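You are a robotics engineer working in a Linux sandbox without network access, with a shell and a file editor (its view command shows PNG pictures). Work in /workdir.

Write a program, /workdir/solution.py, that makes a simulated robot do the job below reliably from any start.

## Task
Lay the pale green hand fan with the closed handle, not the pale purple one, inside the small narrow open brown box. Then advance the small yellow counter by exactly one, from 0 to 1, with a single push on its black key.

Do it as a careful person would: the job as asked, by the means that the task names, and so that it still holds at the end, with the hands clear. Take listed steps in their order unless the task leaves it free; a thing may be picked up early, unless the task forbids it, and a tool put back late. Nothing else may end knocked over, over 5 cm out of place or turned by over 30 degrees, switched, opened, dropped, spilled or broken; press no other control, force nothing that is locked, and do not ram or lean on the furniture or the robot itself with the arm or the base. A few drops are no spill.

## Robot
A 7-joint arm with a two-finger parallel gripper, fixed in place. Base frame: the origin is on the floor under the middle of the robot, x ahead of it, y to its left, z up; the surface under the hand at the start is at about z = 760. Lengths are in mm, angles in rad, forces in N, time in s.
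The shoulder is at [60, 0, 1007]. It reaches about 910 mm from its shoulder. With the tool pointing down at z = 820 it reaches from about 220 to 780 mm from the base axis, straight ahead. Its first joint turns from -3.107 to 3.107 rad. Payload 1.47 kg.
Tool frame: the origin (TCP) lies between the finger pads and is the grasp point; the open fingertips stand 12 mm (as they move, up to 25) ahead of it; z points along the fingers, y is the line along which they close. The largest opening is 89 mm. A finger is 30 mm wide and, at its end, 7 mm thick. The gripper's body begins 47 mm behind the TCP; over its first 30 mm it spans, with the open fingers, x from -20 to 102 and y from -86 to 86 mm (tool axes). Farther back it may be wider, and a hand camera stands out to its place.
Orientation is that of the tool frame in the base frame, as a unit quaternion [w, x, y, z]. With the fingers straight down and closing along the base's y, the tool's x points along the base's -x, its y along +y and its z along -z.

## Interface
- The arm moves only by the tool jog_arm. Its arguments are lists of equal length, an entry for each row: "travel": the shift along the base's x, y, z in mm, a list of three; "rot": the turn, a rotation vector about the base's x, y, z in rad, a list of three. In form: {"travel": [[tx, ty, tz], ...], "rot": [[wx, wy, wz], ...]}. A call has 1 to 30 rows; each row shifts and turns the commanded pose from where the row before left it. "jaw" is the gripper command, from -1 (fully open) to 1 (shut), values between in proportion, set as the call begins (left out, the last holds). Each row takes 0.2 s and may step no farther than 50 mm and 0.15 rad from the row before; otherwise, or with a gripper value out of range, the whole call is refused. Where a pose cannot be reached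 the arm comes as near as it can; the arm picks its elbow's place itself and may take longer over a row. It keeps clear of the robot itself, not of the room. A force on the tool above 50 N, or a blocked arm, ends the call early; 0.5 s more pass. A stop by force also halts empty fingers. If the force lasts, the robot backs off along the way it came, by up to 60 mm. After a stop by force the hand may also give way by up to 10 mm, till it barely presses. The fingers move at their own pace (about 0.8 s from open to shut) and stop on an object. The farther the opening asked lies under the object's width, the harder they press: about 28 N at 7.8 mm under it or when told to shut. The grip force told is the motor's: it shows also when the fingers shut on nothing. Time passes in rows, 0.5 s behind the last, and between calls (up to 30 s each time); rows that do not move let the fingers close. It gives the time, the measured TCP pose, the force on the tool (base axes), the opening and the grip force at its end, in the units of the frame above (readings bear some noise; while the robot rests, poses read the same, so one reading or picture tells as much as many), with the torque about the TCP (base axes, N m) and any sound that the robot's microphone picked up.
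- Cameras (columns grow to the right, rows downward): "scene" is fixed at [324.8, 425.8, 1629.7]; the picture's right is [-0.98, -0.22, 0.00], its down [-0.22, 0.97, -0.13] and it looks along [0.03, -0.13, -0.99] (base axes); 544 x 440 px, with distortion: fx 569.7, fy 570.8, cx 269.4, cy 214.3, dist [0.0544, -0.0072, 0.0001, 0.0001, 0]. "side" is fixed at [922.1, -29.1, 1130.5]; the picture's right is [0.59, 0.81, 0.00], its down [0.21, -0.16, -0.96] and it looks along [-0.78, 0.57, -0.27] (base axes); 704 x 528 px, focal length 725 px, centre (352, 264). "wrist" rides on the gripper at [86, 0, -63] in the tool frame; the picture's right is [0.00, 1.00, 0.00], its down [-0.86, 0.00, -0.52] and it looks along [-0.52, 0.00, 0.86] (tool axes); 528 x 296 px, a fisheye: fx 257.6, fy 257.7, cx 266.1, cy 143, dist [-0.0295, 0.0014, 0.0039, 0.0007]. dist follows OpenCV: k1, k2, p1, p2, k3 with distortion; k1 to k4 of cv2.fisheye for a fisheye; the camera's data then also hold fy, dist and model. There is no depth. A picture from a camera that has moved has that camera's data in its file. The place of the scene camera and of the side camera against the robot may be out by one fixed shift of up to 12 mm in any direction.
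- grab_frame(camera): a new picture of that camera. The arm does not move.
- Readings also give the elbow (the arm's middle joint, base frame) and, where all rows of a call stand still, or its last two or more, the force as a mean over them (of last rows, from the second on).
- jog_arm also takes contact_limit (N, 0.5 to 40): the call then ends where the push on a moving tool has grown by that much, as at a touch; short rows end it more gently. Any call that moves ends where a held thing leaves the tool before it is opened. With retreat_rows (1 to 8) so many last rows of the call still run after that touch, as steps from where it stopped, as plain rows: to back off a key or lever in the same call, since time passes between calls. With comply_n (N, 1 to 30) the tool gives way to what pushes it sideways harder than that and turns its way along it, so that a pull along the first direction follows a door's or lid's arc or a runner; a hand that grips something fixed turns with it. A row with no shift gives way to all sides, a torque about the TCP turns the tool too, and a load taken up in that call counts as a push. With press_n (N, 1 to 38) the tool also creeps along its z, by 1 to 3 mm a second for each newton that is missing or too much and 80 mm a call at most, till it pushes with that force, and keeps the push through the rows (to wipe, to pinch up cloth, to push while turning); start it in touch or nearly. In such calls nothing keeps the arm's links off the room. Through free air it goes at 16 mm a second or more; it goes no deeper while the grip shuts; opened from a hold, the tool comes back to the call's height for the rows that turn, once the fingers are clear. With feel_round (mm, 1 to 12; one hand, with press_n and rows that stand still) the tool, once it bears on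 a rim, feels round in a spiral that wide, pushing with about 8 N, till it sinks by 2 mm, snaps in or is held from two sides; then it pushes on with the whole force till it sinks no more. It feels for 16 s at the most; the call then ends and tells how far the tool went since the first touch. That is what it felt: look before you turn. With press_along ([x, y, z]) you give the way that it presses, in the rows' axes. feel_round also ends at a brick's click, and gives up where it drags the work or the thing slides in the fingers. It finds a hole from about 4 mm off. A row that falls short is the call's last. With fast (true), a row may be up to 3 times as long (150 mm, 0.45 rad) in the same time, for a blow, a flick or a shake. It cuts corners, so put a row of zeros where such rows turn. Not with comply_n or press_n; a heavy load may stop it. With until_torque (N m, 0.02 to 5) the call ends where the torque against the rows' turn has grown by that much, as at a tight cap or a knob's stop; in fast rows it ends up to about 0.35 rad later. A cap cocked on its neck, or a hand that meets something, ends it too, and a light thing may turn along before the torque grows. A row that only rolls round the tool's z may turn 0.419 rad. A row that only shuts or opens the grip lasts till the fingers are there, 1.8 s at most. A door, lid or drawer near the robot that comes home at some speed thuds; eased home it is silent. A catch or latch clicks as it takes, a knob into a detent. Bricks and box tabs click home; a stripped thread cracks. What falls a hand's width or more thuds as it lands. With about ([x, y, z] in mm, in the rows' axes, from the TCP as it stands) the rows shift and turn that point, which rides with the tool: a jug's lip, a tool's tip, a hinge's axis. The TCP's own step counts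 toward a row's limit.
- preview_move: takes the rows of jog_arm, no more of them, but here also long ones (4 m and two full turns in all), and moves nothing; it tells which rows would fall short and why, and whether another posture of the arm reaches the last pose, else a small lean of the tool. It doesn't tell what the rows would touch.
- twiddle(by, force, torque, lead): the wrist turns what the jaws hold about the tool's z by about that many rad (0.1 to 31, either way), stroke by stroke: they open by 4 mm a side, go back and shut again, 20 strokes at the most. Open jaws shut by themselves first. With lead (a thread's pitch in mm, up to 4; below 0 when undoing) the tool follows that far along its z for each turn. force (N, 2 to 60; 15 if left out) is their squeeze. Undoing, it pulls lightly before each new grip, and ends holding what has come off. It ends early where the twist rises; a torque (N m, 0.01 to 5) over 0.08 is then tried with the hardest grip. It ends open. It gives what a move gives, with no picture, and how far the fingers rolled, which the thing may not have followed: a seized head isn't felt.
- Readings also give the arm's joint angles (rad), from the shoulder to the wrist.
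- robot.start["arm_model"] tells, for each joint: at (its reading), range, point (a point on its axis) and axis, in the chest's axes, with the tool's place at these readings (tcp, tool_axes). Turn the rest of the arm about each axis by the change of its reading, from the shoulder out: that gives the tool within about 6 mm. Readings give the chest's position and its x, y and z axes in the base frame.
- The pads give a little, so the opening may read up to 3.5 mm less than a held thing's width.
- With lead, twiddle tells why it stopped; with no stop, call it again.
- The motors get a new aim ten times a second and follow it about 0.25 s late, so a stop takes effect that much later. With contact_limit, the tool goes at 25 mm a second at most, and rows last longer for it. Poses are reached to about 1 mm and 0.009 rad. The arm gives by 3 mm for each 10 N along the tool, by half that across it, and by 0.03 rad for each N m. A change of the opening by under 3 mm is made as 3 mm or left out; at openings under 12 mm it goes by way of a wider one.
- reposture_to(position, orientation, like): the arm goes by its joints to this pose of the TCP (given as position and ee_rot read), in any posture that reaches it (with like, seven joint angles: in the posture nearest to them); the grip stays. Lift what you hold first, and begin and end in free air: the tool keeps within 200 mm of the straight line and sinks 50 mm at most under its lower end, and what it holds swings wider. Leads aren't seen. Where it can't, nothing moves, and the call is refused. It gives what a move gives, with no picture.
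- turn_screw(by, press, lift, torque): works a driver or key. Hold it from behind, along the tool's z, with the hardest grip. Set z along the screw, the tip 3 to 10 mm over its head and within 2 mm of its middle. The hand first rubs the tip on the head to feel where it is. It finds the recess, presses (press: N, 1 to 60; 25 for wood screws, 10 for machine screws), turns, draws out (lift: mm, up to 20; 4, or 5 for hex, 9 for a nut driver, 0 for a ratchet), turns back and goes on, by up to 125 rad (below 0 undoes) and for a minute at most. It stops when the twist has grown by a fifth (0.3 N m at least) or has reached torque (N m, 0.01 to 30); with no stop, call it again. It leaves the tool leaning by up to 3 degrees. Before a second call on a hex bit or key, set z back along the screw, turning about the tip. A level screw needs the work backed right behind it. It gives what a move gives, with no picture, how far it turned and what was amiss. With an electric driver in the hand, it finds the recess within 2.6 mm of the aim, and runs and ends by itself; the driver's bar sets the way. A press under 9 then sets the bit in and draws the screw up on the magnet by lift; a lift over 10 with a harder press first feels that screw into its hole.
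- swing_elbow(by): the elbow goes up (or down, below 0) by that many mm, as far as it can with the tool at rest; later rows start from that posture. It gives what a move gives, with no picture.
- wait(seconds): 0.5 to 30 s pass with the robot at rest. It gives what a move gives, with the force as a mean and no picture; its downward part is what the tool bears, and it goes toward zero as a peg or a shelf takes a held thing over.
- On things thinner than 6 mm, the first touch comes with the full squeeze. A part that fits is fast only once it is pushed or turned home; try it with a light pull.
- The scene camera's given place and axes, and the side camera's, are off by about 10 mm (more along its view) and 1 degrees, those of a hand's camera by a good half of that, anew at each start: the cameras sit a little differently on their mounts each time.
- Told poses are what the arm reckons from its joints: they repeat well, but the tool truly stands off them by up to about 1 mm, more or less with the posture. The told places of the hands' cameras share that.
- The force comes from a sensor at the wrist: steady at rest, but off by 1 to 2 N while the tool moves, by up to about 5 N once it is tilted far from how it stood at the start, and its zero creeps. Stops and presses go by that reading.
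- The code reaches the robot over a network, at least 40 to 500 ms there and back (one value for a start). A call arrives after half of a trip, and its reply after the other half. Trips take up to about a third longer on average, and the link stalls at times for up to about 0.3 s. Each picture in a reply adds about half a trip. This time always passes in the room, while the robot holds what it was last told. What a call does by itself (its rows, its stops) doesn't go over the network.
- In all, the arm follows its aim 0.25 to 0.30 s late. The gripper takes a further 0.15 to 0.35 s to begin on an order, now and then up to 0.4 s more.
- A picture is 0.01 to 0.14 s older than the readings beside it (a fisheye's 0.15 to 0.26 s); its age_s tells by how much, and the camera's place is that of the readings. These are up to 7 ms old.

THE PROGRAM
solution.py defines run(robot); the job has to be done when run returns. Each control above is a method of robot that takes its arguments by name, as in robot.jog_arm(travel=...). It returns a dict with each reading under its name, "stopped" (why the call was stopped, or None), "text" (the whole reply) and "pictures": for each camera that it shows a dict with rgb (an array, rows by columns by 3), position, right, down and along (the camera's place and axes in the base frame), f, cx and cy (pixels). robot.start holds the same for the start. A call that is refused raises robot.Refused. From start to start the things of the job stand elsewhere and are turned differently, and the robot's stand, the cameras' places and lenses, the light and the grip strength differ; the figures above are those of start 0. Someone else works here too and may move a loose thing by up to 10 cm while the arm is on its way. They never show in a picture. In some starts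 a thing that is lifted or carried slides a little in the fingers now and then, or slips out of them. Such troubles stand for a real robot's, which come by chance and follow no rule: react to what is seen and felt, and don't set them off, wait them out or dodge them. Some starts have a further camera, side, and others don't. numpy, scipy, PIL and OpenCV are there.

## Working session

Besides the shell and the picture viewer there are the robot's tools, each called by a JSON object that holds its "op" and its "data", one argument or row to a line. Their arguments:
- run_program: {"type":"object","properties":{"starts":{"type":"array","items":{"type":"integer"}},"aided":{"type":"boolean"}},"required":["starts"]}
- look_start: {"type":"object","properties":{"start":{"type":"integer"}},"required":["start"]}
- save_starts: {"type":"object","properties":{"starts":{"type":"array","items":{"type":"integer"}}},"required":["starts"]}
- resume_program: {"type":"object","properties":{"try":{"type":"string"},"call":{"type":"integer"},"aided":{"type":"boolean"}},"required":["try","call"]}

Start 0 reads:
t: 0.0
position: [282.9, 413.9, 1018.5]
ee_rot: [0.0, 0.001, 1.0, 0.0]
contact_force: [0.0, 0.0, 0.0]
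torque: [0.0, 0.0, 0.0]
opening: 88.7
grip_force: 0.1
joint angles: [1.049, -0.026, 0.028, 1.922, 0.002, 1.246, -2.065]
elbow: [81.0, 40.0, 1300.9]
chest position: [0.0, -0.1, 1007.0]
chest axes: [[1.0, 0.0004, 0.0], [-0.0004, 1.0, 0.0], [0.0, 0.0, 1.0]]
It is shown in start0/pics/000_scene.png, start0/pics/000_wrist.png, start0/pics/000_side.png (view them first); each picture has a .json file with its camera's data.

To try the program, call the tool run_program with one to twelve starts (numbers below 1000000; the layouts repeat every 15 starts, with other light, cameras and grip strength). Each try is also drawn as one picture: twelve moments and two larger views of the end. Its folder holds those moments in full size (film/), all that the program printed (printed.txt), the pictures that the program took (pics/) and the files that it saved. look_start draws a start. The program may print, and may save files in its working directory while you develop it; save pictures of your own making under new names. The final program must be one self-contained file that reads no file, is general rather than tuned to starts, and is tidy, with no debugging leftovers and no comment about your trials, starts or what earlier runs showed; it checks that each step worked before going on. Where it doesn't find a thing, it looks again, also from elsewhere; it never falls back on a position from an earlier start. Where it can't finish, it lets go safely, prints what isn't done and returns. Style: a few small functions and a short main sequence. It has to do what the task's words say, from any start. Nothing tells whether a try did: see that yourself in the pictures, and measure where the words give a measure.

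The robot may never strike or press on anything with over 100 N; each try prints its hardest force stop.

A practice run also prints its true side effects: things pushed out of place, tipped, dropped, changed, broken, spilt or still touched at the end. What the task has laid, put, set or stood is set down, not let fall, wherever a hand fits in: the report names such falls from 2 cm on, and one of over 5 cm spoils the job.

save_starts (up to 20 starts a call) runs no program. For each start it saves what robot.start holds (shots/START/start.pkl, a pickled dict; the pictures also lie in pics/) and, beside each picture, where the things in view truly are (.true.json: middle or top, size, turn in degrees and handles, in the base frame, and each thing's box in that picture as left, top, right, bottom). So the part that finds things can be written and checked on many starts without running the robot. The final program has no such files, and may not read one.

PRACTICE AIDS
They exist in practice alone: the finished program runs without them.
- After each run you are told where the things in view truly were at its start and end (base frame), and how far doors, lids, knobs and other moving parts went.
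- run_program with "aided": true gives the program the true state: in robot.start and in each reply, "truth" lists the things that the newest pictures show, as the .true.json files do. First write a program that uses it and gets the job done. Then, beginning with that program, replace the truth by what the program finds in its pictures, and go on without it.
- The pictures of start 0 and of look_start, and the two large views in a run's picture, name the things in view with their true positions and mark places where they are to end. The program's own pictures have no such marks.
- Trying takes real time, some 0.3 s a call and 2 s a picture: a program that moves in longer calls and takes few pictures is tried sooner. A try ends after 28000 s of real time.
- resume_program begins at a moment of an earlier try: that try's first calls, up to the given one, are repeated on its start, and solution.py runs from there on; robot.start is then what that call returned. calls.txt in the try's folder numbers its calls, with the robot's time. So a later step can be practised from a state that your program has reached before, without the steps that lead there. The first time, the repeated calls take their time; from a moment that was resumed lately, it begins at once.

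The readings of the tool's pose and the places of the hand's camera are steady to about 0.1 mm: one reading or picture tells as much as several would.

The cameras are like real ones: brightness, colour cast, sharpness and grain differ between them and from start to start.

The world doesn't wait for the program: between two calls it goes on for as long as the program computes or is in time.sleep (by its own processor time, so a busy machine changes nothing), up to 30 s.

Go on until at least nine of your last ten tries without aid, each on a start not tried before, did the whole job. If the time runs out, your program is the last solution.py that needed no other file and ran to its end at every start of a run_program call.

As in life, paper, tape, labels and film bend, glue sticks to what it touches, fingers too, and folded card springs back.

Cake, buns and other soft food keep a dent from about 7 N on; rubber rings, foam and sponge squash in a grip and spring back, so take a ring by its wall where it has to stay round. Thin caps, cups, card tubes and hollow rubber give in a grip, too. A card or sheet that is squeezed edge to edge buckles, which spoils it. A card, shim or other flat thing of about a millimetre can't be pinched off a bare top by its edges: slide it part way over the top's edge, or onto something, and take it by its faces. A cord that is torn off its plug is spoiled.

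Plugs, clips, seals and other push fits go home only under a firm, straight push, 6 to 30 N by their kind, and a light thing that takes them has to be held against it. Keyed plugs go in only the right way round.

```bash
cd /workdir; ls -laR . | head -50; cat start0/pics/*.json; nproc; free -g; python3 -c "import numpy, scipy, cv2, PIL, sys; print(sys.version, numpy.__version__, scipy.__version__, cv2.__version__)"; pip list 2>/dev/null
```

```text
.:
total 16
drwxr-xr-x  4 agent agent 4096 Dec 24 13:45 .
drwxr-xr-x 22 root  root  4096 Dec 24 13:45 ..
drwxr-xr-x  2 agent agent 4096 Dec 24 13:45 pics
drwxr-xr-x  3 agent agent 4096 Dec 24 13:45 start0

./pics:
total 8
drwxr-xr-x 2 agent agent 4096 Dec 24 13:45 .
drwxr-xr-x 4 agent agent 4096 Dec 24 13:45 ..

./start0:
total 12
drwxr-xr-x 3 agent agent 4096 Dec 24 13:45 .
drwxr-xr-x 4 agent agent 4096 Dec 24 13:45 ..
drwxr-xr-x 2 agent agent 4096 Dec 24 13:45 pics

./start0/pics:
total 1096
drwxr-xr-x 2 agent agent   4096 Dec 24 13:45 .
drwxr-xr-x 3 agent agent   4096 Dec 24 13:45 ..
-rw-r--r-- 1 agent agent    275 Jan  1  1970 000_scene.json
-rw-r--r-- 1 agent agent 300290 Jan  1  1970 000_scene.png
-rw-r--r-- 1 agent agent    191 Jan  1  1970 000_side.json
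-rw-r--r-- 1 agent agent 571981 Jan  1  1970 000_side.png
-rw-r--r-- 1 agent agent    266 Jan  1  1970 000_wrist.json
-rw-r--r-- 1 agent agent 222678 Jan  1  1970 000_wrist.png
{"position": [324.8, 425.8, 1629.7], "right": [-0.9753, -0.2207, 0.0], "down": [-0.2188, 0.9667, -0.1331], "along": [0.0294, -0.1298, -0.9911], "f": 569.7, "cx": 269.4, "cy": 214.3, "fy": 570.8, "dist": [0.0544, -0.0072, 0.0001, 0.0001, 0], "model": "radial", "age_s": 0.042}{"position": [922.1, -29.1, 1130.5], "right": [0.59, 0.8074, 0.0], "down": [0.2146, -0.1568, -0.964], "along": [-0.7784, 0.5688, -0.2658], "f": 725.3, "cx": 352.0, "cy": 264.0, "age_s": 0.04}{"position": [196.6, 414.4, 1082.7], "right": [0.001, 1.0, -0.0016], "down": [0.8566, 0.0, 0.5158], "along": [0.5158, -0.0019, -0.8566], "f": 257.6, "cx": 266.1, "cy": 143.0, "fy": 257.7, "dist": [-0.0295, 0.0014, 0.0039, 0.0007], "model": "fisheye", "age_s": 0.254}2
               total        used        free      shared  buff/cache   available
Mem:               3           0           3           0           0           3
Swap:              0           0           0
3.13.15 (main, Aug  5 2026, 12:25:43) [GCC 15.3.0] 2.3.5 1.16.1 4.12.0
```

View /workdir/start0/pics/000_scene.png

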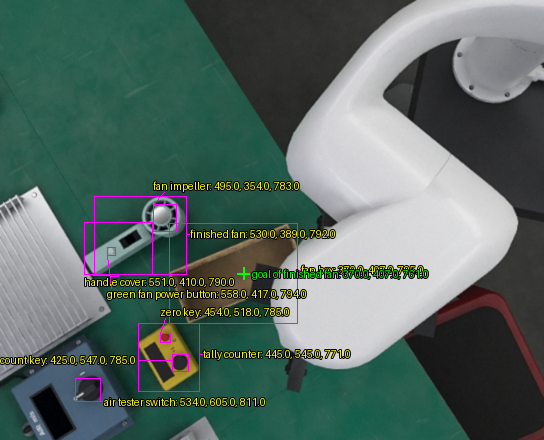

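View /workdir/start0/pics/000_wrist.png

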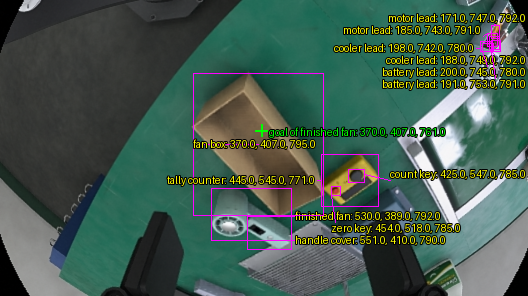

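View /workdir/start0/pics/000_side.png

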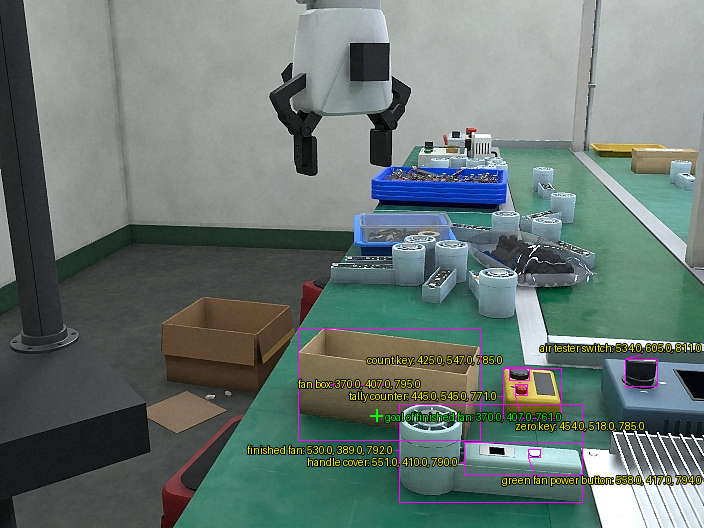

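{"op": "save_starts", "data": {
  "starts": [0,1,2,3,4,5,6,7,8,9,10,11,12,13,14]
}}

```text
shots/0: start.pkl, pics/000_scene.true.json, pics/000_wrist.true.json, pics/000_side.true.json
shots/1: start.pkl, pics/000_scene.true.json, pics/000_wrist.true.json, pics/000_side.true.json
shots/2: start.pkl, pics/000_scene.true.json, pics/000_wrist.true.json, pics/000_side.true.json
shots/3: start.pkl, pics/000_scene.true.json, pics/000_wrist.true.json, pics/000_side.true.json
shots/4: start.pkl, pics/000_scene.true.json, pics/000_wrist.true.json, pics/000_side.true.json
shots/5: start.pkl, pics/000_scene.true.json, pics/000_wrist.true.json, pics/000_side.true.json
shots/6: start.pkl, pics/000_scene.true.json, pics/000_wrist.true.json, pics/000_side.true.json
shots/7: start.pkl, pics/000_scene.true.json, pics/000_wrist.true.json, pics/000_side.true.json
shots/8: start.pkl, pics/000_scene.true.json, pics/000_wrist.true.json, pics/000_side.true.json
shots/9: start.pkl, pics/000_scene.true.json, pics/000_wrist.true.json, pics/000_side.true.json
shots/10: start.pkl, pics/000_scene.true.json, pics/000_wrist.true.json, pics/000_side.true.json
shots/11: start.pkl, pics/000_scene.true.json, pics/000_wrist.true.json, pics/000_side.true.json
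shots/12: start.pkl, pics/000_scene.true.json, pics/000_wrist.true.json, pics/000_side.true.json
shots/13: start.pkl, pics/000_scene.true.json, pics/000_wrist.true.json, pics/000_side.true.json
shots/14: start.pkl, pics/000_scene.true.json, pics/000_wrist.true.json, pics/000_side.true.json
```

```bash
cd /workdir; ls shots/0/pics; cat shots/0/pics/*.true.json; python3 -c "
import pickle
s=pickle.load(open('shots/0/start.pkl','rb'))
for k,v in s.items():
    if k=='pictures':
        for c,p in v.items(): print(c,{a:(b if a!='rgb' else b.shape) for a,b in p.items()})
    else: print(k,repr(v))
"
```

```text
000_scene.json
000_scene.png
000_scene.true.json
000_side.json
000_side.png
000_side.true.json
000_wrist.json
000_wrist.png
000_wrist.true.json
{"time_s": 0.0, "things": [{"name": "finished fan", "centre": [530.0, 389.0, 792.0], "size": [155.0, 54.0, 64.0], "yaw": 45.0, "tilt": 0, "foot_top_z": [760.0, 824.0], "box": [94, 196, 186, 274]}, {"name": "fan box", "top": [370.0, 407.0, 761.0], "size": [70.0, 172.0], "yaw": 125.0}, {"name": "count key", "centre": [425.0, 547.0, 785.0], "handles": [[425.0, 547.0, 789.0]], "moves": "slides", "axis": [0.0, 0.0, -1.0], "now": -0.0, "shut_open": [0.0, 2.0], "box": [172, 354, 188, 371]}, {"name": "fan box", "centre": [370.0, 407.0, 795.0], "size": [74.0, 176.0, 70.0], "yaw": 125.0, "tilt": 0, "foot_top_z": [760.0, 830.0], "box": [169, 223, 297, 323]}, {"name": "zero key", "centre": [454.0, 518.0, 785.0], "handles": [[454.0, 518.0, 789.0]], "moves": "slides", "axis": [0.0, 0.0, -1.0], "now": -0.0, "shut_open": [0.0, 2.0], "box": [160, 333, 170, 342]}, {"name": "fan impeller", "centre": [495.0, 354.0, 783.0], "moves": "turns", "axis": [0.0, 0.0, 1.0], "pivot": [495.0, 354.0, 783.0], "now": 0.0, "shut_open": [0.0, 360.0], "box": [153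, 204, 176, 231]}, {"name": "tally counter", "centre": [445.0, 545.0, 771.0], "size": [80.0, 56.0, 22.0], "yaw": -45.0, "tilt": 0, "foot_top_z": [760.0, 782.0], "box": [138, 323, 199, 391]}, {"name": "handle cover", "centre": [551.0, 410.0, 790.0], "size": [98.0, 29.0, 9.0], "yaw": 45.0, "tilt": 0, "foot_top_z": [785.0, 794.0], "box": [84, 222, 152, 274]}, {"name": "green fan power button", "centre": [558.0, 417.0, 794.0], "handles": [[558.0, 417.0, 796.0]], "moves": "slides", "axis": [0.0, 0.0, -1.0], "now": -0.0, "shut_open": [0.0, 1.0], "box": [107, 247, 115, 255]}, {"name": "air tester switch", "centre": [534.0, 605.0, 811.0], "handles": [[534.0, 605.0, 817.0]], "moves": "turns", "axis": [0.0, 0.0, -1.0], "pivot": [534.0, 605.0, 800.0], "now": 0.0, "shut_open": [0.0, 90.0], "box": [75, 378, 100, 401]}, {"name": "motor lead", "centre": [185.0, 743.0, 791.0], "moves": "turns", "axis": [0.28, 0.96, 0.0], "pivot": [191.0, 741.0, 789.0], "now": -0.0, "shut_open": [0.0, 170.0]}, {"name": "cooler lead", "centre": [198.0, 742.0, 780.0], "moves": "turns", "axis": [0.54, 0.84, 0.0], "pivot": [202.0, 739.0, 771.0], "now": -0.1, "shut_open": [0.0, 37.0]}, {"name": "cooler lead", "centre": [188.0, 749.0, 792.0], "moves": "turns", "axis": [0.57, 0.82, 0.0], "pivot": [194.0, 745.0, 789.0], "now": -0.0, "shut_open": [0.0, 170.0]}, {"name": "battery lead", "centre": [200.0, 745.0, 780.0], "moves": "turns", "axis": [0.67, 0.74, 0.0], "pivot": [203.0, 742.0, 771.0], "now": -0.1, "shut_open": [0.0, 37.0]}, {"name": "motor lead", "centre": [171.0, 747.0, 792.0], "moves": "turns", "axis": [0.28, 0.96, 0.0], "pivot": [178.0, 745.0, 792.0], "now": -0.0, "shut_open": [0.0, 170.0]}, {"name": "battery lead", "centre": [191.0, 753.0, 791.0], "moves": "turns", "axis": [0.7, 0.71, 0.0], "pivot":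 [196.0, 748.0, 789.0], "now": -0.0, "shut_open": [0.0, 170.0]}]}{"time_s": 0.0, "things": [{"name": "finished fan", "centre": [530.0, 389.0, 792.0], "size": [155.0, 54.0, 64.0], "yaw": 45.0, "tilt": 0, "foot_top_z": [760.0, 824.0], "box": [399, 404, 582, 502]}, {"name": "fan box", "top": [370.0, 407.0, 761.0], "size": [70.0, 172.0], "yaw": 125.0}, {"name": "count key", "centre": [425.0, 547.0, 785.0], "handles": [[425.0, 547.0, 789.0]], "moves": "slides", "axis": [0.0, 0.0, -1.0], "now": -0.0, "shut_open": [0.0, 2.0], "box": [509, 367, 529, 380]}, {"name": "fan box", "centre": [370.0, 407.0, 795.0], "size": [74.0, 176.0, 70.0], "yaw": 125.0, "tilt": 0, "foot_top_z": [760.0, 830.0], "box": [298, 328, 480, 440]}, {"name": "zero key", "centre": [454.0, 518.0, 785.0], "handles": [[454.0, 518.0, 789.0]], "moves": "slides", "axis": [0.0, 0.0, -1.0], "now": -0.0, "shut_open": [0.0, 2.0], "box": [515, 384, 527, 395]}, {"name": "fan impeller", "centre": [495.0, 354.0, 783.0], "moves": "turns", "axis": [0.0, 0.0, 1.0], "pivot": [495.0, 354.0, 783.0], "now": 0.0, "shut_open": [0.0, 360.0]}, {"name": "tally counter", "centre": [445.0, 545.0, 771.0], "size": [80.0, 56.0, 22.0], "yaw": -45.0, "tilt": 0, "foot_top_z": [760.0, 782.0], "box": [503, 368, 561, 418]}, {"name": "handle cover", "centre": [551.0, 410.0, 790.0], "size": [98.0, 29.0, 9.0], "yaw": 45.0, "tilt": 0, "foot_top_z": [785.0, 794.0], "box": [464, 442, 582, 474]}, {"name": "green fan power button", "centre": [558.0, 417.0, 794.0], "handles": [[558.0, 417.0, 796.0]], "moves": "slides", "axis": [0.0, 0.0, -1.0], "now": -0.0, "shut_open": [0.0, 1.0], "box": [528, 449, 540, 457]}, {"name": "air tester switch", "centre": [534.0, 605.0, 811.0], "handles": [[534.0, 605.0, 817.0]], "moves": "turns", "axis": [0.0, 0.0, -1.0], "pivot":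 [534.0, 605.0, 800.0], "now": 0.0, "shut_open": [0.0, 90.0], "box": [625, 359, 657, 386]}, {"name": "motor lead", "centre": [185.0, 743.0, 791.0], "moves": "turns", "axis": [0.28, 0.96, 0.0], "pivot": [191.0, 741.0, 789.0], "now": -0.0, "shut_open": [0.0, 170.0]}, {"name": "cooler lead", "centre": [198.0, 742.0, 780.0], "moves": "turns", "axis": [0.54, 0.84, 0.0], "pivot": [202.0, 739.0, 771.0], "now": -0.1, "shut_open": [0.0, 37.0]}, {"name": "cooler lead", "centre": [188.0, 749.0, 792.0], "moves": "turns", "axis": [0.57, 0.82, 0.0], "pivot": [194.0, 745.0, 789.0], "now": -0.0, "shut_open": [0.0, 170.0]}, {"name": "battery lead", "centre": [200.0, 745.0, 780.0], "moves": "turns", "axis": [0.67, 0.74, 0.0], "pivot": [203.0, 742.0, 771.0], "now": -0.1, "shut_open": [0.0, 37.0]}, {"name": "motor lead", "centre": [171.0, 747.0, 792.0], "moves": "turns", "axis": [0.28, 0.96, 0.0], "pivot": [178.0, 745.0, 792.0], "now": -0.0, "shut_open": [0.0, 170.0]}, {"name": "battery lead", "centre": [191.0, 753.0, 791.0], "moves": "turns", "axis": [0.7, 0.71, 0.0], "pivot": [196.0, 748.0, 789.0], "now": -0.0, "shut_open": [0.0, 170.0]}]}{"time_s": 0.0, "things": [{"name": "finished fan", "centre": [530.0, 389.0, 792.0], "size": [155.0, 54.0, 64.0], "yaw": 45.0, "tilt": 0, "foot_top_z": [760.0, 824.0], "box": [211, 188, 291, 240]}, {"name": "fan box", "top": [370.0, 407.0, 761.0], "size": [70.0, 172.0], "yaw": 125.0}, {"name": "count key", "centre": [425.0, 547.0, 785.0], "handles": [[425.0, 547.0, 789.0]], "moves": "slides", "axis": [0.0, 0.0, -1.0], "now": -0.0, "shut_open": [0.0, 2.0], "box": [348, 169, 364, 182]}, {"name": "fan box", "centre": [370.0, 407.0, 795.0], "size": [74.0, 176.0, 70.0], "yaw": 125.0, "tilt": 0, "foot_top_z": [760.0, 830.0], "box": [193, 73, 323, 215]}, {"name":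 "zero key", "centre": [454.0, 518.0, 785.0], "handles": [[454.0, 518.0, 789.0]], "moves": "slides", "axis": [0.0, 0.0, -1.0], "now": -0.0, "shut_open": [0.0, 2.0], "box": [331, 186, 340, 195]}, {"name": "fan impeller", "centre": [495.0, 354.0, 783.0], "moves": "turns", "axis": [0.0, 0.0, 1.0], "pivot": [495.0, 354.0, 783.0], "now": 0.0, "shut_open": [0.0, 360.0]}, {"name": "tally counter", "centre": [445.0, 545.0, 771.0], "size": [80.0, 56.0, 22.0], "yaw": -45.0, "tilt": 0, "foot_top_z": [760.0, 782.0], "box": [321, 154, 378, 206]}, {"name": "handle cover", "centre": [551.0, 410.0, 790.0], "size": [98.0, 29.0, 9.0], "yaw": 45.0, "tilt": 0, "foot_top_z": [785.0, 794.0], "box": [247, 216, 291, 249]}, {"name": "green fan power button", "centre": [558.0, 417.0, 794.0], "handles": [[558.0, 417.0, 796.0]], "moves": "slides", "axis": [0.0, 0.0, -1.0], "now": -0.0, "shut_open": [0.0, 1.0]}, {"name": "air tester switch", "centre": [534.0, 605.0, 811.0], "handles": [[534.0, 605.0, 817.0]], "moves": "turns", "axis": [0.0, 0.0, -1.0], "pivot": [534.0, 605.0, 800.0], "now": 0.0, "shut_open": [0.0, 90.0]}, {"name": "motor lead", "centre": [185.0, 743.0, 791.0], "moves": "turns", "axis": [0.28, 0.96, 0.0], "pivot": [191.0, 741.0, 789.0], "now": -0.0, "shut_open": [0.0, 170.0], "box": [487, 33, 497, 46]}, {"name": "cooler lead", "centre": [198.0, 742.0, 780.0], "moves": "turns", "axis": [0.54, 0.84, 0.0], "pivot": [202.0, 739.0, 771.0], "now": -0.1, "shut_open": [0.0, 37.0], "box": [480, 41, 492, 51]}, {"name": "cooler lead", "centre": [188.0, 749.0, 792.0], "moves": "turns", "axis": [0.57, 0.82, 0.0], "pivot": [194.0, 745.0, 789.0], "now": -0.0, "shut_open": [0.0, 170.0], "box": [489, 36, 499, 49]}, {"name": "battery lead", "centre": [200.0, 745.0, 780.0], "moves": "turns", "axis": [0.67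, 0.74, 0.0], "pivot": [203.0, 742.0, 771.0], "now": -0.1, "shut_open": [0.0, 37.0], "box": [482, 43, 493, 51]}, {"name": "motor lead", "centre": [171.0, 747.0, 792.0], "moves": "turns", "axis": [0.28, 0.96, 0.0], "pivot": [178.0, 745.0, 792.0], "now": -0.0, "shut_open": [0.0, 170.0], "box": [491, 25, 499, 38]}, {"name": "battery lead", "centre": [191.0, 753.0, 791.0], "moves": "turns", "axis": [0.7, 0.71, 0.0], "pivot": [196.0, 748.0, 789.0], "now": -0.0, "shut_open": [0.0, 170.0], "box": [491, 40, 500, 51]}]}stopped None
text 't: 0.0\nposition: [282.9, 413.9, 1018.5]\nee_rot: [0.0, 0.001, 1.0, 0.0]\ncontact_force: [0.0, 0.0, 0.0]\ntorque: [0.0, 0.0, 0.0]\nopening: 88.7\ngrip_force: 0.1\njoint angles: [1.049, -0.026, 0.028, 1.922, 0.002, 1.246, -2.065]\nelbow: [81.0, 40.0, 1300.9]\nchest position: [0.0, -0.1, 1007.0]\nchest axes: [[1.0, 0.0004, 0.0], [-0.0004, 1.0, 0.0], [0.0, 0.0, 1.0]]'
t 0.0
position [282.9, 413.9, 1018.5]
ee_rot [0.0, 0.001, 1.0, 0.0]
contact_force [0.0, 0.0, 0.0]
torque [0.0, 0.0, 0.0]
opening 88.7
grip_force 0.1
joint angles [1.049, -0.026, 0.028, 1.922, 0.002, 1.246, -2.065]
elbow [81.0, 40.0, 1300.9]
chest position [0.0, -0.1, 1007.0]
chest axes [[1.0, 0.0004, 0.0], [-0.0004, 1.0, 0.0], [0.0, 0.0, 1.0]]
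scene {'position': array([ 324.8,  425.8, 1629.7]), 'right': array([-0.9753, -0.2207,  0.    ]), 'down': array([-0.2188,  0.9667, -0.1331]), 'along': array([ 0.0294, -0.1298, -0.9911]), 'f': 569.7, 'cx': 269.4, 'cy': 214.3, 'fy': 570.8, 'dist': array([ 0.0544, -0.0072,  0.0001,  0.0001,  0.    ]), 'model': 'radial', 'age_s': 0.042, 'rgb': (440, 544, 3)}
wrist {'position': array([ 196.6,  414.4, 1082.7]), 'right': array([ 0.001 ,  1.    , -0.0016]), 'down': array([0.8566, 0.    , 0.5158]), 'along': array([ 0.5158, -0.0019, -0.8566]), 'f': 257.6, 'cx': 266.1, 'cy': 143.0, 'fy': 257.7, 'dist': array([-0.0295,  0.0014,  0.0039,  0.0007]), 'model': 'fisheye', 'age_s': 0.254, 'rgb': (296, 528, 3)}
side {'position': array([ 922.1,  -29.1, 1130.5]), 'right': array([0.59  , 0.8074, 0.    ]), 'down': array([ 0.2146, -0.1568, -0.964 ]), 'along': array([-0.7784,  0.5688, -0.2658]), 'f': 725.3, 'cx': 352.0, 'cy': 264.0, 'age_s': 0.04, 'rgb': (528, 704, 3)}
arm_model {'at': [1.04824, -0.02583, 0.02775, 1.92196, 0.00157, 1.24582, -2.06472], 'range': [[-3.05433, 3.05433], [-2.02458, 2.05949], [-3.05433, 3.05433], [-0.05236, 3.15905], [-3.05433, 3.05433], [-1.65806, 3.10669], [-3.05433, 3.05433]], 'point': [[60.0, 0.0, 0.0], [60.0, 0.0, 0.0], [56.2, -6.6, 292.9], [81.1, 39.6, 294.3], [247.0, 347.0, 258.2], [247.0, 347.0, 258.2], [283.1, 413.9, 161.2]], 'axis': [[0.0, 0.0, 1.0], [-0.8665, 0.4992, 0.0], [-0.0129, -0.0224, 0.9997], [-0.8801, 0.4749, -0.0007], [0.4502, 0.8338, -0.3196], [-0.8798, 0.4753, 0.0007], [-0.0008, 0.0001, -1.0]], 'slides': [False, False, False, False, False, False, False], 'tcp': [283.0, 413.9, 11.4], 'tool_axes': [[-1.0, 0.0013, 0.0008], [0.0013, 1.0, 0.0001], [-0.0008, 0.0001, -1.0]]}
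```

```bash
cd /workdir; mkdir -p dev; cat > dev/ls.py <<'E'
import pickle, json, sys, numpy as np, cv2, glob
for i in range(15):
    s=pickle.load(open(f'shots/{i}/start.pkl','rb'))
    print(i, s['position'], s['ee_rot'], s['joint angles'], s['chest position'], list(s['pictures']))
    for c,p in s['pictures'].items(): print('   ',c,p['position'],p['along'],p['f'],p['rgb'].shape)
    t=json.load(open(f'shots/{i}/pics/000_scene.true.json'))
    for th in t['things']:
        if 'lead' in th['name']: continue
        print('      ',th['name'],th.get('centre',th.get('top')),th.get('size'),th.get('yaw'),th.get('box'))
E
python3 dev/ls.py
python3 - <<'E'
import pickle, numpy as np, cv2
for cam,(nc) in (('scene',3),('wrist',3),('side',3)):
    ims=[]
    for i in range(15):
        s=pickle.load(open(f'/workdir/shots/{i}/start.pkl','rb'))
        im=s['pictures'][cam]['rgb'][...,::-1].copy()
        cv2.putText(im,str(i),(5,25),0,0.9,(0,255,255),2)
        ims.append(im)
    if cam=='wrist':
        cv2.imwrite(f'/workdir/dev/m_{cam}.png',np.vstack([np.hstack(ims[j:j+3]) for j in range(0,15,3)]))
    else:
        ims.append(ims[0]*0);ims.append(ims[0]*0);ims.append(ims[0]*0)
        for k in range(2):
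            cv2.imwrite(f'/workdir/dev/m_{cam}{k}.png',np.vstack([np.hstack(ims[j:j+3]) for j in range(9*k,9*k+9,3)]))
E
```

```text
0 [282.9, 413.9, 1018.5] [0.0, 0.001, 1.0, 0.0] [1.049, -0.026, 0.028, 1.922, 0.002, 1.246, -2.065] [0.0, -0.1, 1007.0] ['scene', 'wrist', 'side']
    scene [ 324.8  425.8 1629.7] [ 0.0294 -0.1298 -0.9911] 569.7 (440, 544, 3)
    wrist [ 196.6  414.4 1082.7] [ 0.5158 -0.0019 -0.8566] 257.6 (296, 528, 3)
    side [ 922.1  -29.1 1130.5] [-0.7784  0.5688 -0.2658] 725.3 (528, 704, 3)
       finished fan [530.0, 389.0, 792.0] [155.0, 54.0, 64.0] 45.0 [94, 196, 186, 274]
       fan box [370.0, 407.0, 761.0] [70.0, 172.0] 125.0 None
       count key [425.0, 547.0, 785.0] None None [172, 354, 188, 371]
       fan box [370.0, 407.0, 795.0] [74.0, 176.0, 70.0] 125.0 [169, 223, 297, 323]
       zero key [454.0, 518.0, 785.0] None None [160, 333, 170, 342]
       fan impeller [495.0, 354.0, 783.0] None None [153, 204, 176, 231]
       tally counter [445.0, 545.0, 771.0] [80.0, 56.0, 22.0] -45.0 [138, 323, 199, 391]
       handle cover [551.0, 410.0, 790.0] [98.0, 29.0, 9.0] 45.0 [84, 222, 152, 274]
       green fan power button [558.0, 417.0, 794.0] None None [107, 247, 115, 255]
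       air tester switch [534.0, 605.0, 811.0] None None [75, 378, 100, 401]
1 [246.2, 367.3, 1066.1] [0.0, 0.0, 1.0, -0.001] [1.066, -0.227, 0.031, 1.995, 0.007, 1.375, -2.046] [-0.0, -0.1, 1007.0] ['scene', 'wrist', 'side']
    scene [ 644.3  460.4 1661.2] [-0.209  -0.2278 -0.951 ] 563.6 (440, 544, 3)
    wrist [ 159.9  367.2 1130.1] [ 0.5171 -0.002  -0.856 ] 257.6 (296, 528, 3)
    side [1114.3  -61.8 1239.7] [-0.7692  0.4095 -0.4905] 622.6 (528, 704, 3)
       finished fan [601.0, 389.0, 792.0] [155.0, 54.0, 64.0] 45.0 [242, 292, 279, 403]
       fan box [669.0, 198.0, 761.0] [70.0, 172.0] 51.0 None
       count key [496.0, 548.0, 785.0] None None [376, 372, 392, 388]
       zero key [525.0, 519.0, 785.0] None None [352, 374, 361, 382]
       fan impeller [566.0, 354.0, 783.0] None None [247, 300, 274, 325]
       tally counter [516.0, 545.0, 771.0] [80.0, 56.0, 22.0] -45.0 [344, 367, 401, 409]
       wired board [56.0, 658.0, 783.0] [95.0, 22.0, 10.0] -131.0 None
2 [405.3, 258.8, 1074.4] [0.0, -0.001, 1.0, 0.0] [0.648, -0.161, -0.003, 1.908, -0.002, 1.395, -2.499] [0.1, -0.0, 1007.0] ['scene', 'wrist', 'side']
    scene [ 479.7   61.1 1731.6] [ 0.1368  0.1528 -0.9787] 421.6 (440, 544, 3)
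    wrist [ 319.1  258.7 1138.1] [ 0.5174  0.0016 -0.8558] 257.6 (296, 528, 3)
    side [ 420.7  979.7 1129.7] [ 0.0223 -0.9502 -0.3108] 673.3 (528, 704, 3)
       finished fan [566.0, 354.0, 792.0] [155.0, 54.0, 64.0] 45.0 [196, 148, 222, 214]
       fan box [695.0, 7.0, 761.0] [70.0, 172.0] -44.0 None
       count key [461.0, 512.0, 785.0] None None [128, 155, 138, 165]
       fan impeller [530.0, 318.0, 783.0] None None [201, 193, 218, 206]
       handle cover [586.0, 374.0, 790.0] [98.0, 29.0, 9.0] 45.0 [205, 147, 221, 188]
       green fan power button [593.0, 382.0, 794.0] None None None
       zero key [490.0, 483.0, 785.0] None None [148, 157, 154, 163]
       tally counter [481.0, 509.0, 771.0] [80.0, 56.0, 22.0] -45.0 [123, 144, 161, 170]
       air tester switch [570.0, 570.0, 811.0] None None [146, 100, 159, 116]
3 [246.9, 295.0, 1095.7] [0.0, 0.0, 1.0, 0.0] [0.998, -0.431, 0.005, 2.089, 0.003, 1.482, -2.138] [-0.3, -0.0, 1006.9] ['scene', 'wrist', 'side']
    scene [ 470.7  127.3 1624.2] [-0.0908  0.3593 -0.9288] 595.9 (440, 544, 3)
    wrist [ 160.9  295.2 1159.5] [ 0.5166  0.0031 -0.8562] 257.6 (296, 528, 3)
    side [ 837.5 -623.1 1180.5] [-0.3763  0.8954 -0.2382] 725.3 (528, 704, 3)
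       finished fan [601.0, 389.0, 792.0] [155.0, 54.0, 64.0] 45.0 [346, 271, 445, 327]
       fan box [474.0, 298.0, 761.0] [70.0, 172.0] 38.0 None
       count key [496.0, 548.0, 785.0] None None [340, 170, 354, 184]
       fan box [474.0, 298.0, 795.0] [74.0, 176.0, 70.0] 38.0 [246, 254, 351, 400]
4 [462.1, 29.9, 1037.0] [0.0, 0.001, 1.0, 0.001] [0.838, -0.337, -0.661, 2.103, -0.209, 1.312, -2.88] [-0.1, -0.1, 1007.1] ['scene', 'wrist', 'side']
    scene [ 363.1  525.1 1644.9] [ 0.0685 -0.3463 -0.9356] 454.5 (440, 544, 3)
    wrist [ 375.4   30.2 1100.7] [ 5.184e-01  6.000e-04 -8.551e-01] 257.6 (296, 528, 3)
    side [  25.3  869.3 1122. ] [ 0.5545 -0.7799 -0.2904] 706.3 (528, 704, 3)
       finished fan [530.0, 389.0, 792.0] [155.0, 54.0, 64.0] 45.0 [175, 255, 244, 319]
       fan box [546.0, 143.0, 761.0] [70.0, 172.0] -84.0 None
       count key [425.0, 547.0, 785.0] None None [238, 382, 251, 395]
       fan box [546.0, 143.0, 795.0] [74.0, 176.0, 70.0] -84.0 [180, 140, 273, 195]
       fan impeller [495.0, 354.0, 783.0] None None [220, 263, 240, 280]
5 [360.0, 52.0, 1102.8] [0.002, -0.002, 1.0, 0.002] [1.318, -0.874, -0.667, 2.14, -0.503, 1.728, -2.384] [0.1, -0.2, 1007.0] ['scene', 'wrist', 'side']
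    scene [ 700.8  280.6 1762.1] [-0.2469 -0.1215 -0.9614] 476.0 (440, 544, 3)
    wrist [ 274.    51.5 1166.7] [ 0.521   0.0054 -0.8536] 257.6 (296, 528, 3)
    side [1051.1 -407.8 1276.3] [-0.6211  0.5901 -0.5158] 564.0 (528, 704, 3)
       finished fan [566.0, 354.0, 792.0] [155.0, 54.0, 64.0] 45.0 [315, 270, 345, 351]
       fan box [728.0, -38.0, 761.0] [70.0, 172.0] 34.0 None
       count key [461.0, 512.0, 785.0] None None [427, 293, 439, 304]
       fan impeller [530.0, 318.0, 783.0] None None [320, 275, 339, 294]
6 [275.0, 297.3, 1042.2] [0.0, -0.001, 1.0, 0.0] [0.937, -0.38, 0.005, 2.201, 0.002, 1.321, -2.201] [-0.1, 0.1, 1006.9] ['scene', 'wrist', 'side']
    scene [ 581.5  265.2 1662.5] [-0.211   0.0364 -0.9768] 518.8 (440, 544, 3)
    wrist [ 187.7  296.8 1105.8] [ 0.5166  0.0013 -0.8562] 257.6 (296, 528, 3)
    side [ 515.   988.7 1112. ] [-0.1402 -0.9441 -0.2985] 658.5 (528, 704, 3)
       finished fan [530.0, 389.0, 792.0] [155.0, 54.0, 64.0] 45.0 [291, 251, 369, 323]
       fan box [545.0, 188.0, 761.0] [70.0, 172.0] 173.0 None
       count key [425.0, 547.0, 785.0] None None [404, 204, 418, 217]
       fan impeller [495.0, 354.0, 783.0] None None [296, 259, 320, 282]
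       zero key [454.0, 518.0, 785.0] None None [394, 226, 402, 233]
       handle cover [551.0, 410.0, 790.0] [98.0, 29.0, 9.0] 45.0 [319, 274, 377, 322]
       fan box [545.0, 188.0, 795.0] [74.0, 176.0, 70.0] 173.0 [153, 291, 268, 347]
       green fan power button [558.0, 417.0, 794.0] None None [351, 298, 357, 305]
       tally counter [445.0, 545.0, 771.0] [80.0, 56.0, 22.0] -45.0 [384, 196, 436, 251]
7 [408.2, 343.8, 1046.3] [-0.001, 0.002, 1.0, 0.001] [0.75, 0.033, 0.028, 1.773, 0.002, 1.335, -2.36] [0.0, 0.1, 1006.8] ['scene', 'wrist', 'side']
    scene [ 316.7  149.4 1716.3] [ 0.2916 -0.0692 -0.954 ] 564.0 (440, 544, 3)
    wrist [ 322.3  343.6 1110.5] [ 0.5151 -0.001  -0.8571] 257.6 (296, 528, 3)
    side [1323.  -14. 1109.] [-0.951   0.1353 -0.278 ] 691.8 (528, 704, 3)
       finished fan [550.0, 150.0, 792.0] [155.0, 54.0, 64.0] 0.0 [233, 268, 268, 306]
       fan box [690.0, -79.0, 761.0] [70.0, 172.0] -77.0 None
       count key [588.0, 336.0, 785.0] None None [125, 256, 139, 270]
       zero key [588.0, 295.0, 785.0] None None [152, 254, 160, 262]
       tally counter [600.0, 320.0, 771.0] [80.0, 56.0, 22.0] -90.0 [116, 236, 168, 278]
       fan impeller [500.0, 150.0, 783.0] None None [239, 278, 264, 298]
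       handle cover [579.0, 150.0, 790.0] [98.0, 29.0, 9.0] 0.0 [227, 214, 256, 272]
       green fan power button [589.0, 150.0, 794.0] None None [237, 233, 242, 240]
       air tester switch [706.0, 300.0, 811.0] None None [131, 178, 147, 199]
       bare fan housing [562.0, 649.0, 792.0] [155.0, 54.0, 64.0] 102.0 None
       wired board [485.0, 681.0, 783.0] [95.0, 22.0, 10.0] -102.0 None
8 [391.9, 54.6, 1048.0] [0.001, 0.0, 1.0, -0.003] [1.419, -0.89, -0.831, 2.222, -0.614, 1.609, -2.351] [-0.0, -0.1, 1007.1] ['scene', 'wrist', 'side']
    scene [ 538.8  -68.8 1745.7] [-0.0621  0.3473 -0.9357] 446.8 (440, 544, 3)
    wrist [ 305.    54.5 1111.8] [ 0.5181 -0.003  -0.8553] 257.6 (296, 528, 3)
    side [ 269.3  959.4 1246.7] [ 0.1693 -0.8843 -0.4352] 634.8 (528, 704, 3)
       finished fan [495.0, 354.0, 792.0] [155.0, 54.0, 64.0] 45.0 [242, 175, 303, 213]
       fan box [718.0, 32.0, 761.0] [70.0, 172.0] -77.0 None
       count key [390.0, 512.0, 785.0] None None [235, 118, 245, 127]
       fan box [718.0, 32.0, 795.0] [74.0, 176.0, 70.0] -77.0 [309, 326, 409, 372]
       handle cover [515.0, 374.0, 790.0] [98.0, 29.0, 9.0] 45.0 [263, 165, 303, 196]
       green fan power button [523.0, 382.0, 794.0] None None None
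9 [380.2, 263.9, 1064.9] [0.0, 0.0, 1.0, 0.0] [0.75, -0.218, -0.054, 1.99, -0.012, 1.37, -2.442] [0.0, 0.1, 1006.9] ['scene', 'wrist', 'side']
    scene [ 346.8  372.8 1709.7] [ 0.1407 -0.0471 -0.9889] 443.9 (440, 544, 3)
    wrist [ 293.7  263.4 1129.4] [ 5.167e-01 -1.000e-04 -8.561e-01] 257.6 (296, 528, 3)
    side [-550.9  600.3 1313.9] [ 0.9168 -0.2267 -0.3289] 725.3 (528, 704, 3)
       finished fan [495.0, 425.0, 792.0] [155.0, 54.0, 64.0] 45.0 [193, 209, 264, 244]
       fan box [667.0, 246.0, 761.0] [70.0, 172.0] -125.0 None
       count key [390.0, 583.0, 785.0] None None [164, 288, 176, 299]
       fan impeller [459.0, 389.0, 783.0] None None [240, 220, 260, 239]
       handle cover [515.0, 445.0, 790.0] [98.0, 29.0, 9.0] 45.0 [192, 197, 240, 230]
       green fan power button [523.0, 452.0, 794.0] None None [209, 208, 214, 213]
       fan box [667.0, 246.0, 795.0] [74.0, 176.0, 70.0] -125.0 [255, 65, 314, 163]
       zero key [419.0, 554.0, 785.0] None None [176, 272, 183, 278]
       tally counter [410.0, 580.0, 771.0] [80.0, 56.0, 22.0] -45.0 [149, 261, 191, 307]
10 [472.8, 248.3, 1079.8] [0.0, 0.0, 1.0, 0.0] [0.487, 0.01, 0.054, 1.705, 0.0, 1.426, -2.599] [0.2, 0.1, 1007.0] ['scene', 'wrist', 'side']
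    scene [ 648.3  469.4 2038.7] [-0.1252 -0.1544 -0.98  ] 595.9 (440, 544, 3)
    wrist [ 386.9  248.5 1144.2] [ 5.175e-01  8.000e-04 -8.556e-01] 257.6 (296, 528, 3)
    side [1170.9  -52.5 1203.2] [-0.8006  0.4057 -0.441 ] 622.7 (528, 704, 3)
       finished fan [601.0, 389.0, 792.0] [155.0, 54.0, 64.0] 45.0 [250, 260, 278, 340]
       fan box [711.0, 220.0, 761.0] [70.0, 172.0] -124.0 None
       count key [496.0, 547.0, 785.0] None None [345, 324, 356, 335]
       fan impeller [566.0, 354.0, 783.0] None None [254, 265, 274, 285]
       handle cover [622.0, 409.0, 790.0] [98.0, 29.0, 9.0] 45.0 [250, 289, 269, 339]
       green fan power button [629.0, 417.0, 794.0] None None [256, 317, 262, 322]
       fan box [711.0, 220.0, 795.0] [74.0, 176.0, 70.0] -124.0 [120, 245, 214, 292]
       zero key [525.0, 518.0, 785.0] None None [328, 323, 333, 330]
       tally counter [516.0, 544.0, 771.0] [80.0, 56.0, 22.0] -45.0 [320, 319, 362, 351]
11 [297.1, 429.0, 1073.4] [0.0, 0.0, 1.0, 0.0] [1.054, 0.04, 0.012, 1.689, 0.0, 1.414, -2.075] [0.0, 0.0, 1007.1] ['scene', 'wrist', 'side']
    scene [ 658.6   -7.7 1674.9] [-0.1645  0.3953 -0.9037] 547.8 (440, 544, 3)
    wrist [ 211.2  429.3 1137.3] [ 5.169e-01 -6.000e-04 -8.561e-01] 257.6 (296, 528, 3)
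    side [1131.6 -181.7 1196.5] [-0.7309  0.5399 -0.4174] 636.2 (528, 704, 3)
       finished fan [566.0, 354.0, 792.0] [155.0, 54.0, 64.0] 45.0 [248, 237, 333, 277]
       fan box [737.0, 218.0, 761.0] [70.0, 172.0] -155.0 None
       count key [461.0, 512.0, 785.0] None None [264, 154, 274, 165]
       zero key [490.0, 483.0, 785.0] None None [274, 173, 281, 181]
       tally counter [481.0, 509.0, 771.0] [80.0, 56.0, 22.0] -45.0 [258, 146, 299, 191]
       fan impeller [530.0, 318.0, 783.0] None None [253, 252, 274, 262]
       air tester switch [570.0, 570.0, 811.0] None None [326, 140, 341, 155]
       handle cover [586.0, 374.0, 790.0] [98.0, 29.0, 9.0] 45.0 [278, 226, 332, 259]
       green fan power button [593.0, 382.0, 794.0] None None [308, 236, 314, 242]
       motor plug [192.0, 714.0, 792.0] None None None
       bare fan housing [220.0, 715.0, 792.0] [155.0, 54.0, 64.0] 147.0 [176, 23, 226, 81]
       wired board [144.0, 683.0, 783.0] [95.0, 22.0, 10.0] -57.0 [157, 45, 170, 67]
       cooler plug [200.0, 731.0, 797.0] None None None
       battery plug [205.0, 738.0, 794.0] None None None
       wired fan [129.0, 706.0, 792.0] [155.0, 54.0, 64.0] -57.0 [155, 24, 173, 76]
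       wired board [20.0, 622.0, 783.0] [95.0, 22.0, 10.0] -131.0 [74, 48, 100, 63]
12 [205.4, 381.1, 1057.7] [0.0, 0.0, 1.0, 0.0] [1.157, -0.243, 0.042, 2.035, 0.01, 1.349, -1.944] [0.0, 0.2, 1007.1] ['scene', 'wrist', 'side']
    scene [ 414.6  312.4 1736. ] [ 0.1277 -0.0805 -0.9885] 424.9 (440, 544, 3)
    wrist [ 119.2  381.  1121.3] [ 5.186e-01 -2.000e-04 -8.550e-01] 257.6 (296, 528, 3)
    side [ 676.5 1011.2 1141.6] [-0.2455 -0.9173 -0.3134] 700.9 (528, 704, 3)
       finished fan [601.0, 389.0, 792.0] [155.0, 54.0, 64.0] 45.0 [164, 226, 231, 253]
       fan box [707.0, 75.0, 761.0] [70.0, 172.0] -25.0 None
       count key [496.0, 548.0, 785.0] None None [154, 309, 165, 320]
       wired board [56.0, 658.0, 783.0] [95.0, 22.0, 10.0] -131.0 None
       wired fan [73.0, 678.0, 792.0] [155.0, 54.0, 64.0] -131.0 None
       wired board [180.0, 718.0, 783.0] [95.0, 22.0, 10.0] -57.0 None
       zero key [525.0, 519.0, 785.0] None None [161, 293, 168, 298]
13 [447.9, 291.1, 1015.6] [0.0, 0.0, 1.0, 0.0] [0.567, 0.024, 0.077, 1.873, -0.002, 1.244, -2.498] [-0.3, 0.1, 1007.2] ['scene', 'wrist', 'side']
    scene [ 427.6  424.9 1707.3] [ 0.0024  0.0036 -1.    ] 557.1 (440, 544, 3)
    wrist [ 361.6  290.5 1079.6] [ 0.5163  0.0011 -0.8564] 257.6 (296, 528, 3)
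    side [ 824.5 -266.9 1239.8] [-0.4265  0.7956 -0.4303] 725.3 (528, 704, 3)
       finished fan [495.0, 425.0, 792.0] [155.0, 54.0, 64.0] 45.0 [273, 143, 309, 241]
       fan box [631.0, 299.0, 761.0] [70.0, 172.0] 84.0 None
       count key [390.0, 583.0, 785.0] None None [167, 159, 181, 173]
       fan impeller [459.0, 389.0, 783.0] None None [278, 210, 303, 236]
       handle cover [515.0, 445.0, 790.0] [98.0, 29.0, 9.0] 45.0 [281, 143, 300, 204]
       green fan power button [523.0, 452.0, 794.0] None None [287, 163, 294, 170]
       fan box [631.0, 299.0, 795.0] [74.0, 176.0, 70.0] 84.0 [346, 132, 474, 242]
       zero key [419.0, 554.0, 785.0] None None [196, 163, 204, 171]
       tally counter [410.0, 580.0, 771.0] [80.0, 56.0, 22.0] -45.0 [160, 142, 211, 178]
       vane wheel [693.0, 594.0, 985.0] None None [299, -14, 338, -4]
       purple fan power button [763.0, 160.0, 794.0] None None [526, 190, 532, 197]
       air tester switch [499.0, 641.0, 811.0] None None [186, 78, 205, 99]
       handle cover [770.0, 168.0, 790.0] [98.0, 29.0, 9.0] -131.0 [515, 155, 539, 218]
       finished fan [789.0, 190.0, 792.0] [155.0, 54.0, 64.0] -131.0 [500, 116, 551, 218]
14 [432.3, -94.5, 1093.1] [0.002, 0.0, 1.0, 0.002] [-1.662, -0.756, 0.937, 1.958, 0.593, 1.67, 2.327] [-0.0, 0.0, 1007.0] ['scene', 'wrist', 'side']
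    scene [ 723.4  266.6 1787. ] [-0.2069  0.0331 -0.9778] 396.4 (440, 544, 3)
    wrist [ 345.9  -94.9 1156.8] [ 0.5218  0.0028 -0.8531] 257.6 (296, 528, 3)
    side [ -30.3 1275.7 1169.4] [ 0.4676 -0.8546 -0.2259] 725.3 (528, 704, 3)
       finished fan [566.0, 425.0, 792.0] [155.0, 54.0, 64.0] 45.0 [303, 205, 353, 254]
       fan box [802.0, 112.0, 761.0] [70.0, 172.0] 32.0 None
       count key [461.0, 583.0, 785.0] None None [379, 176, 388, 185]
```

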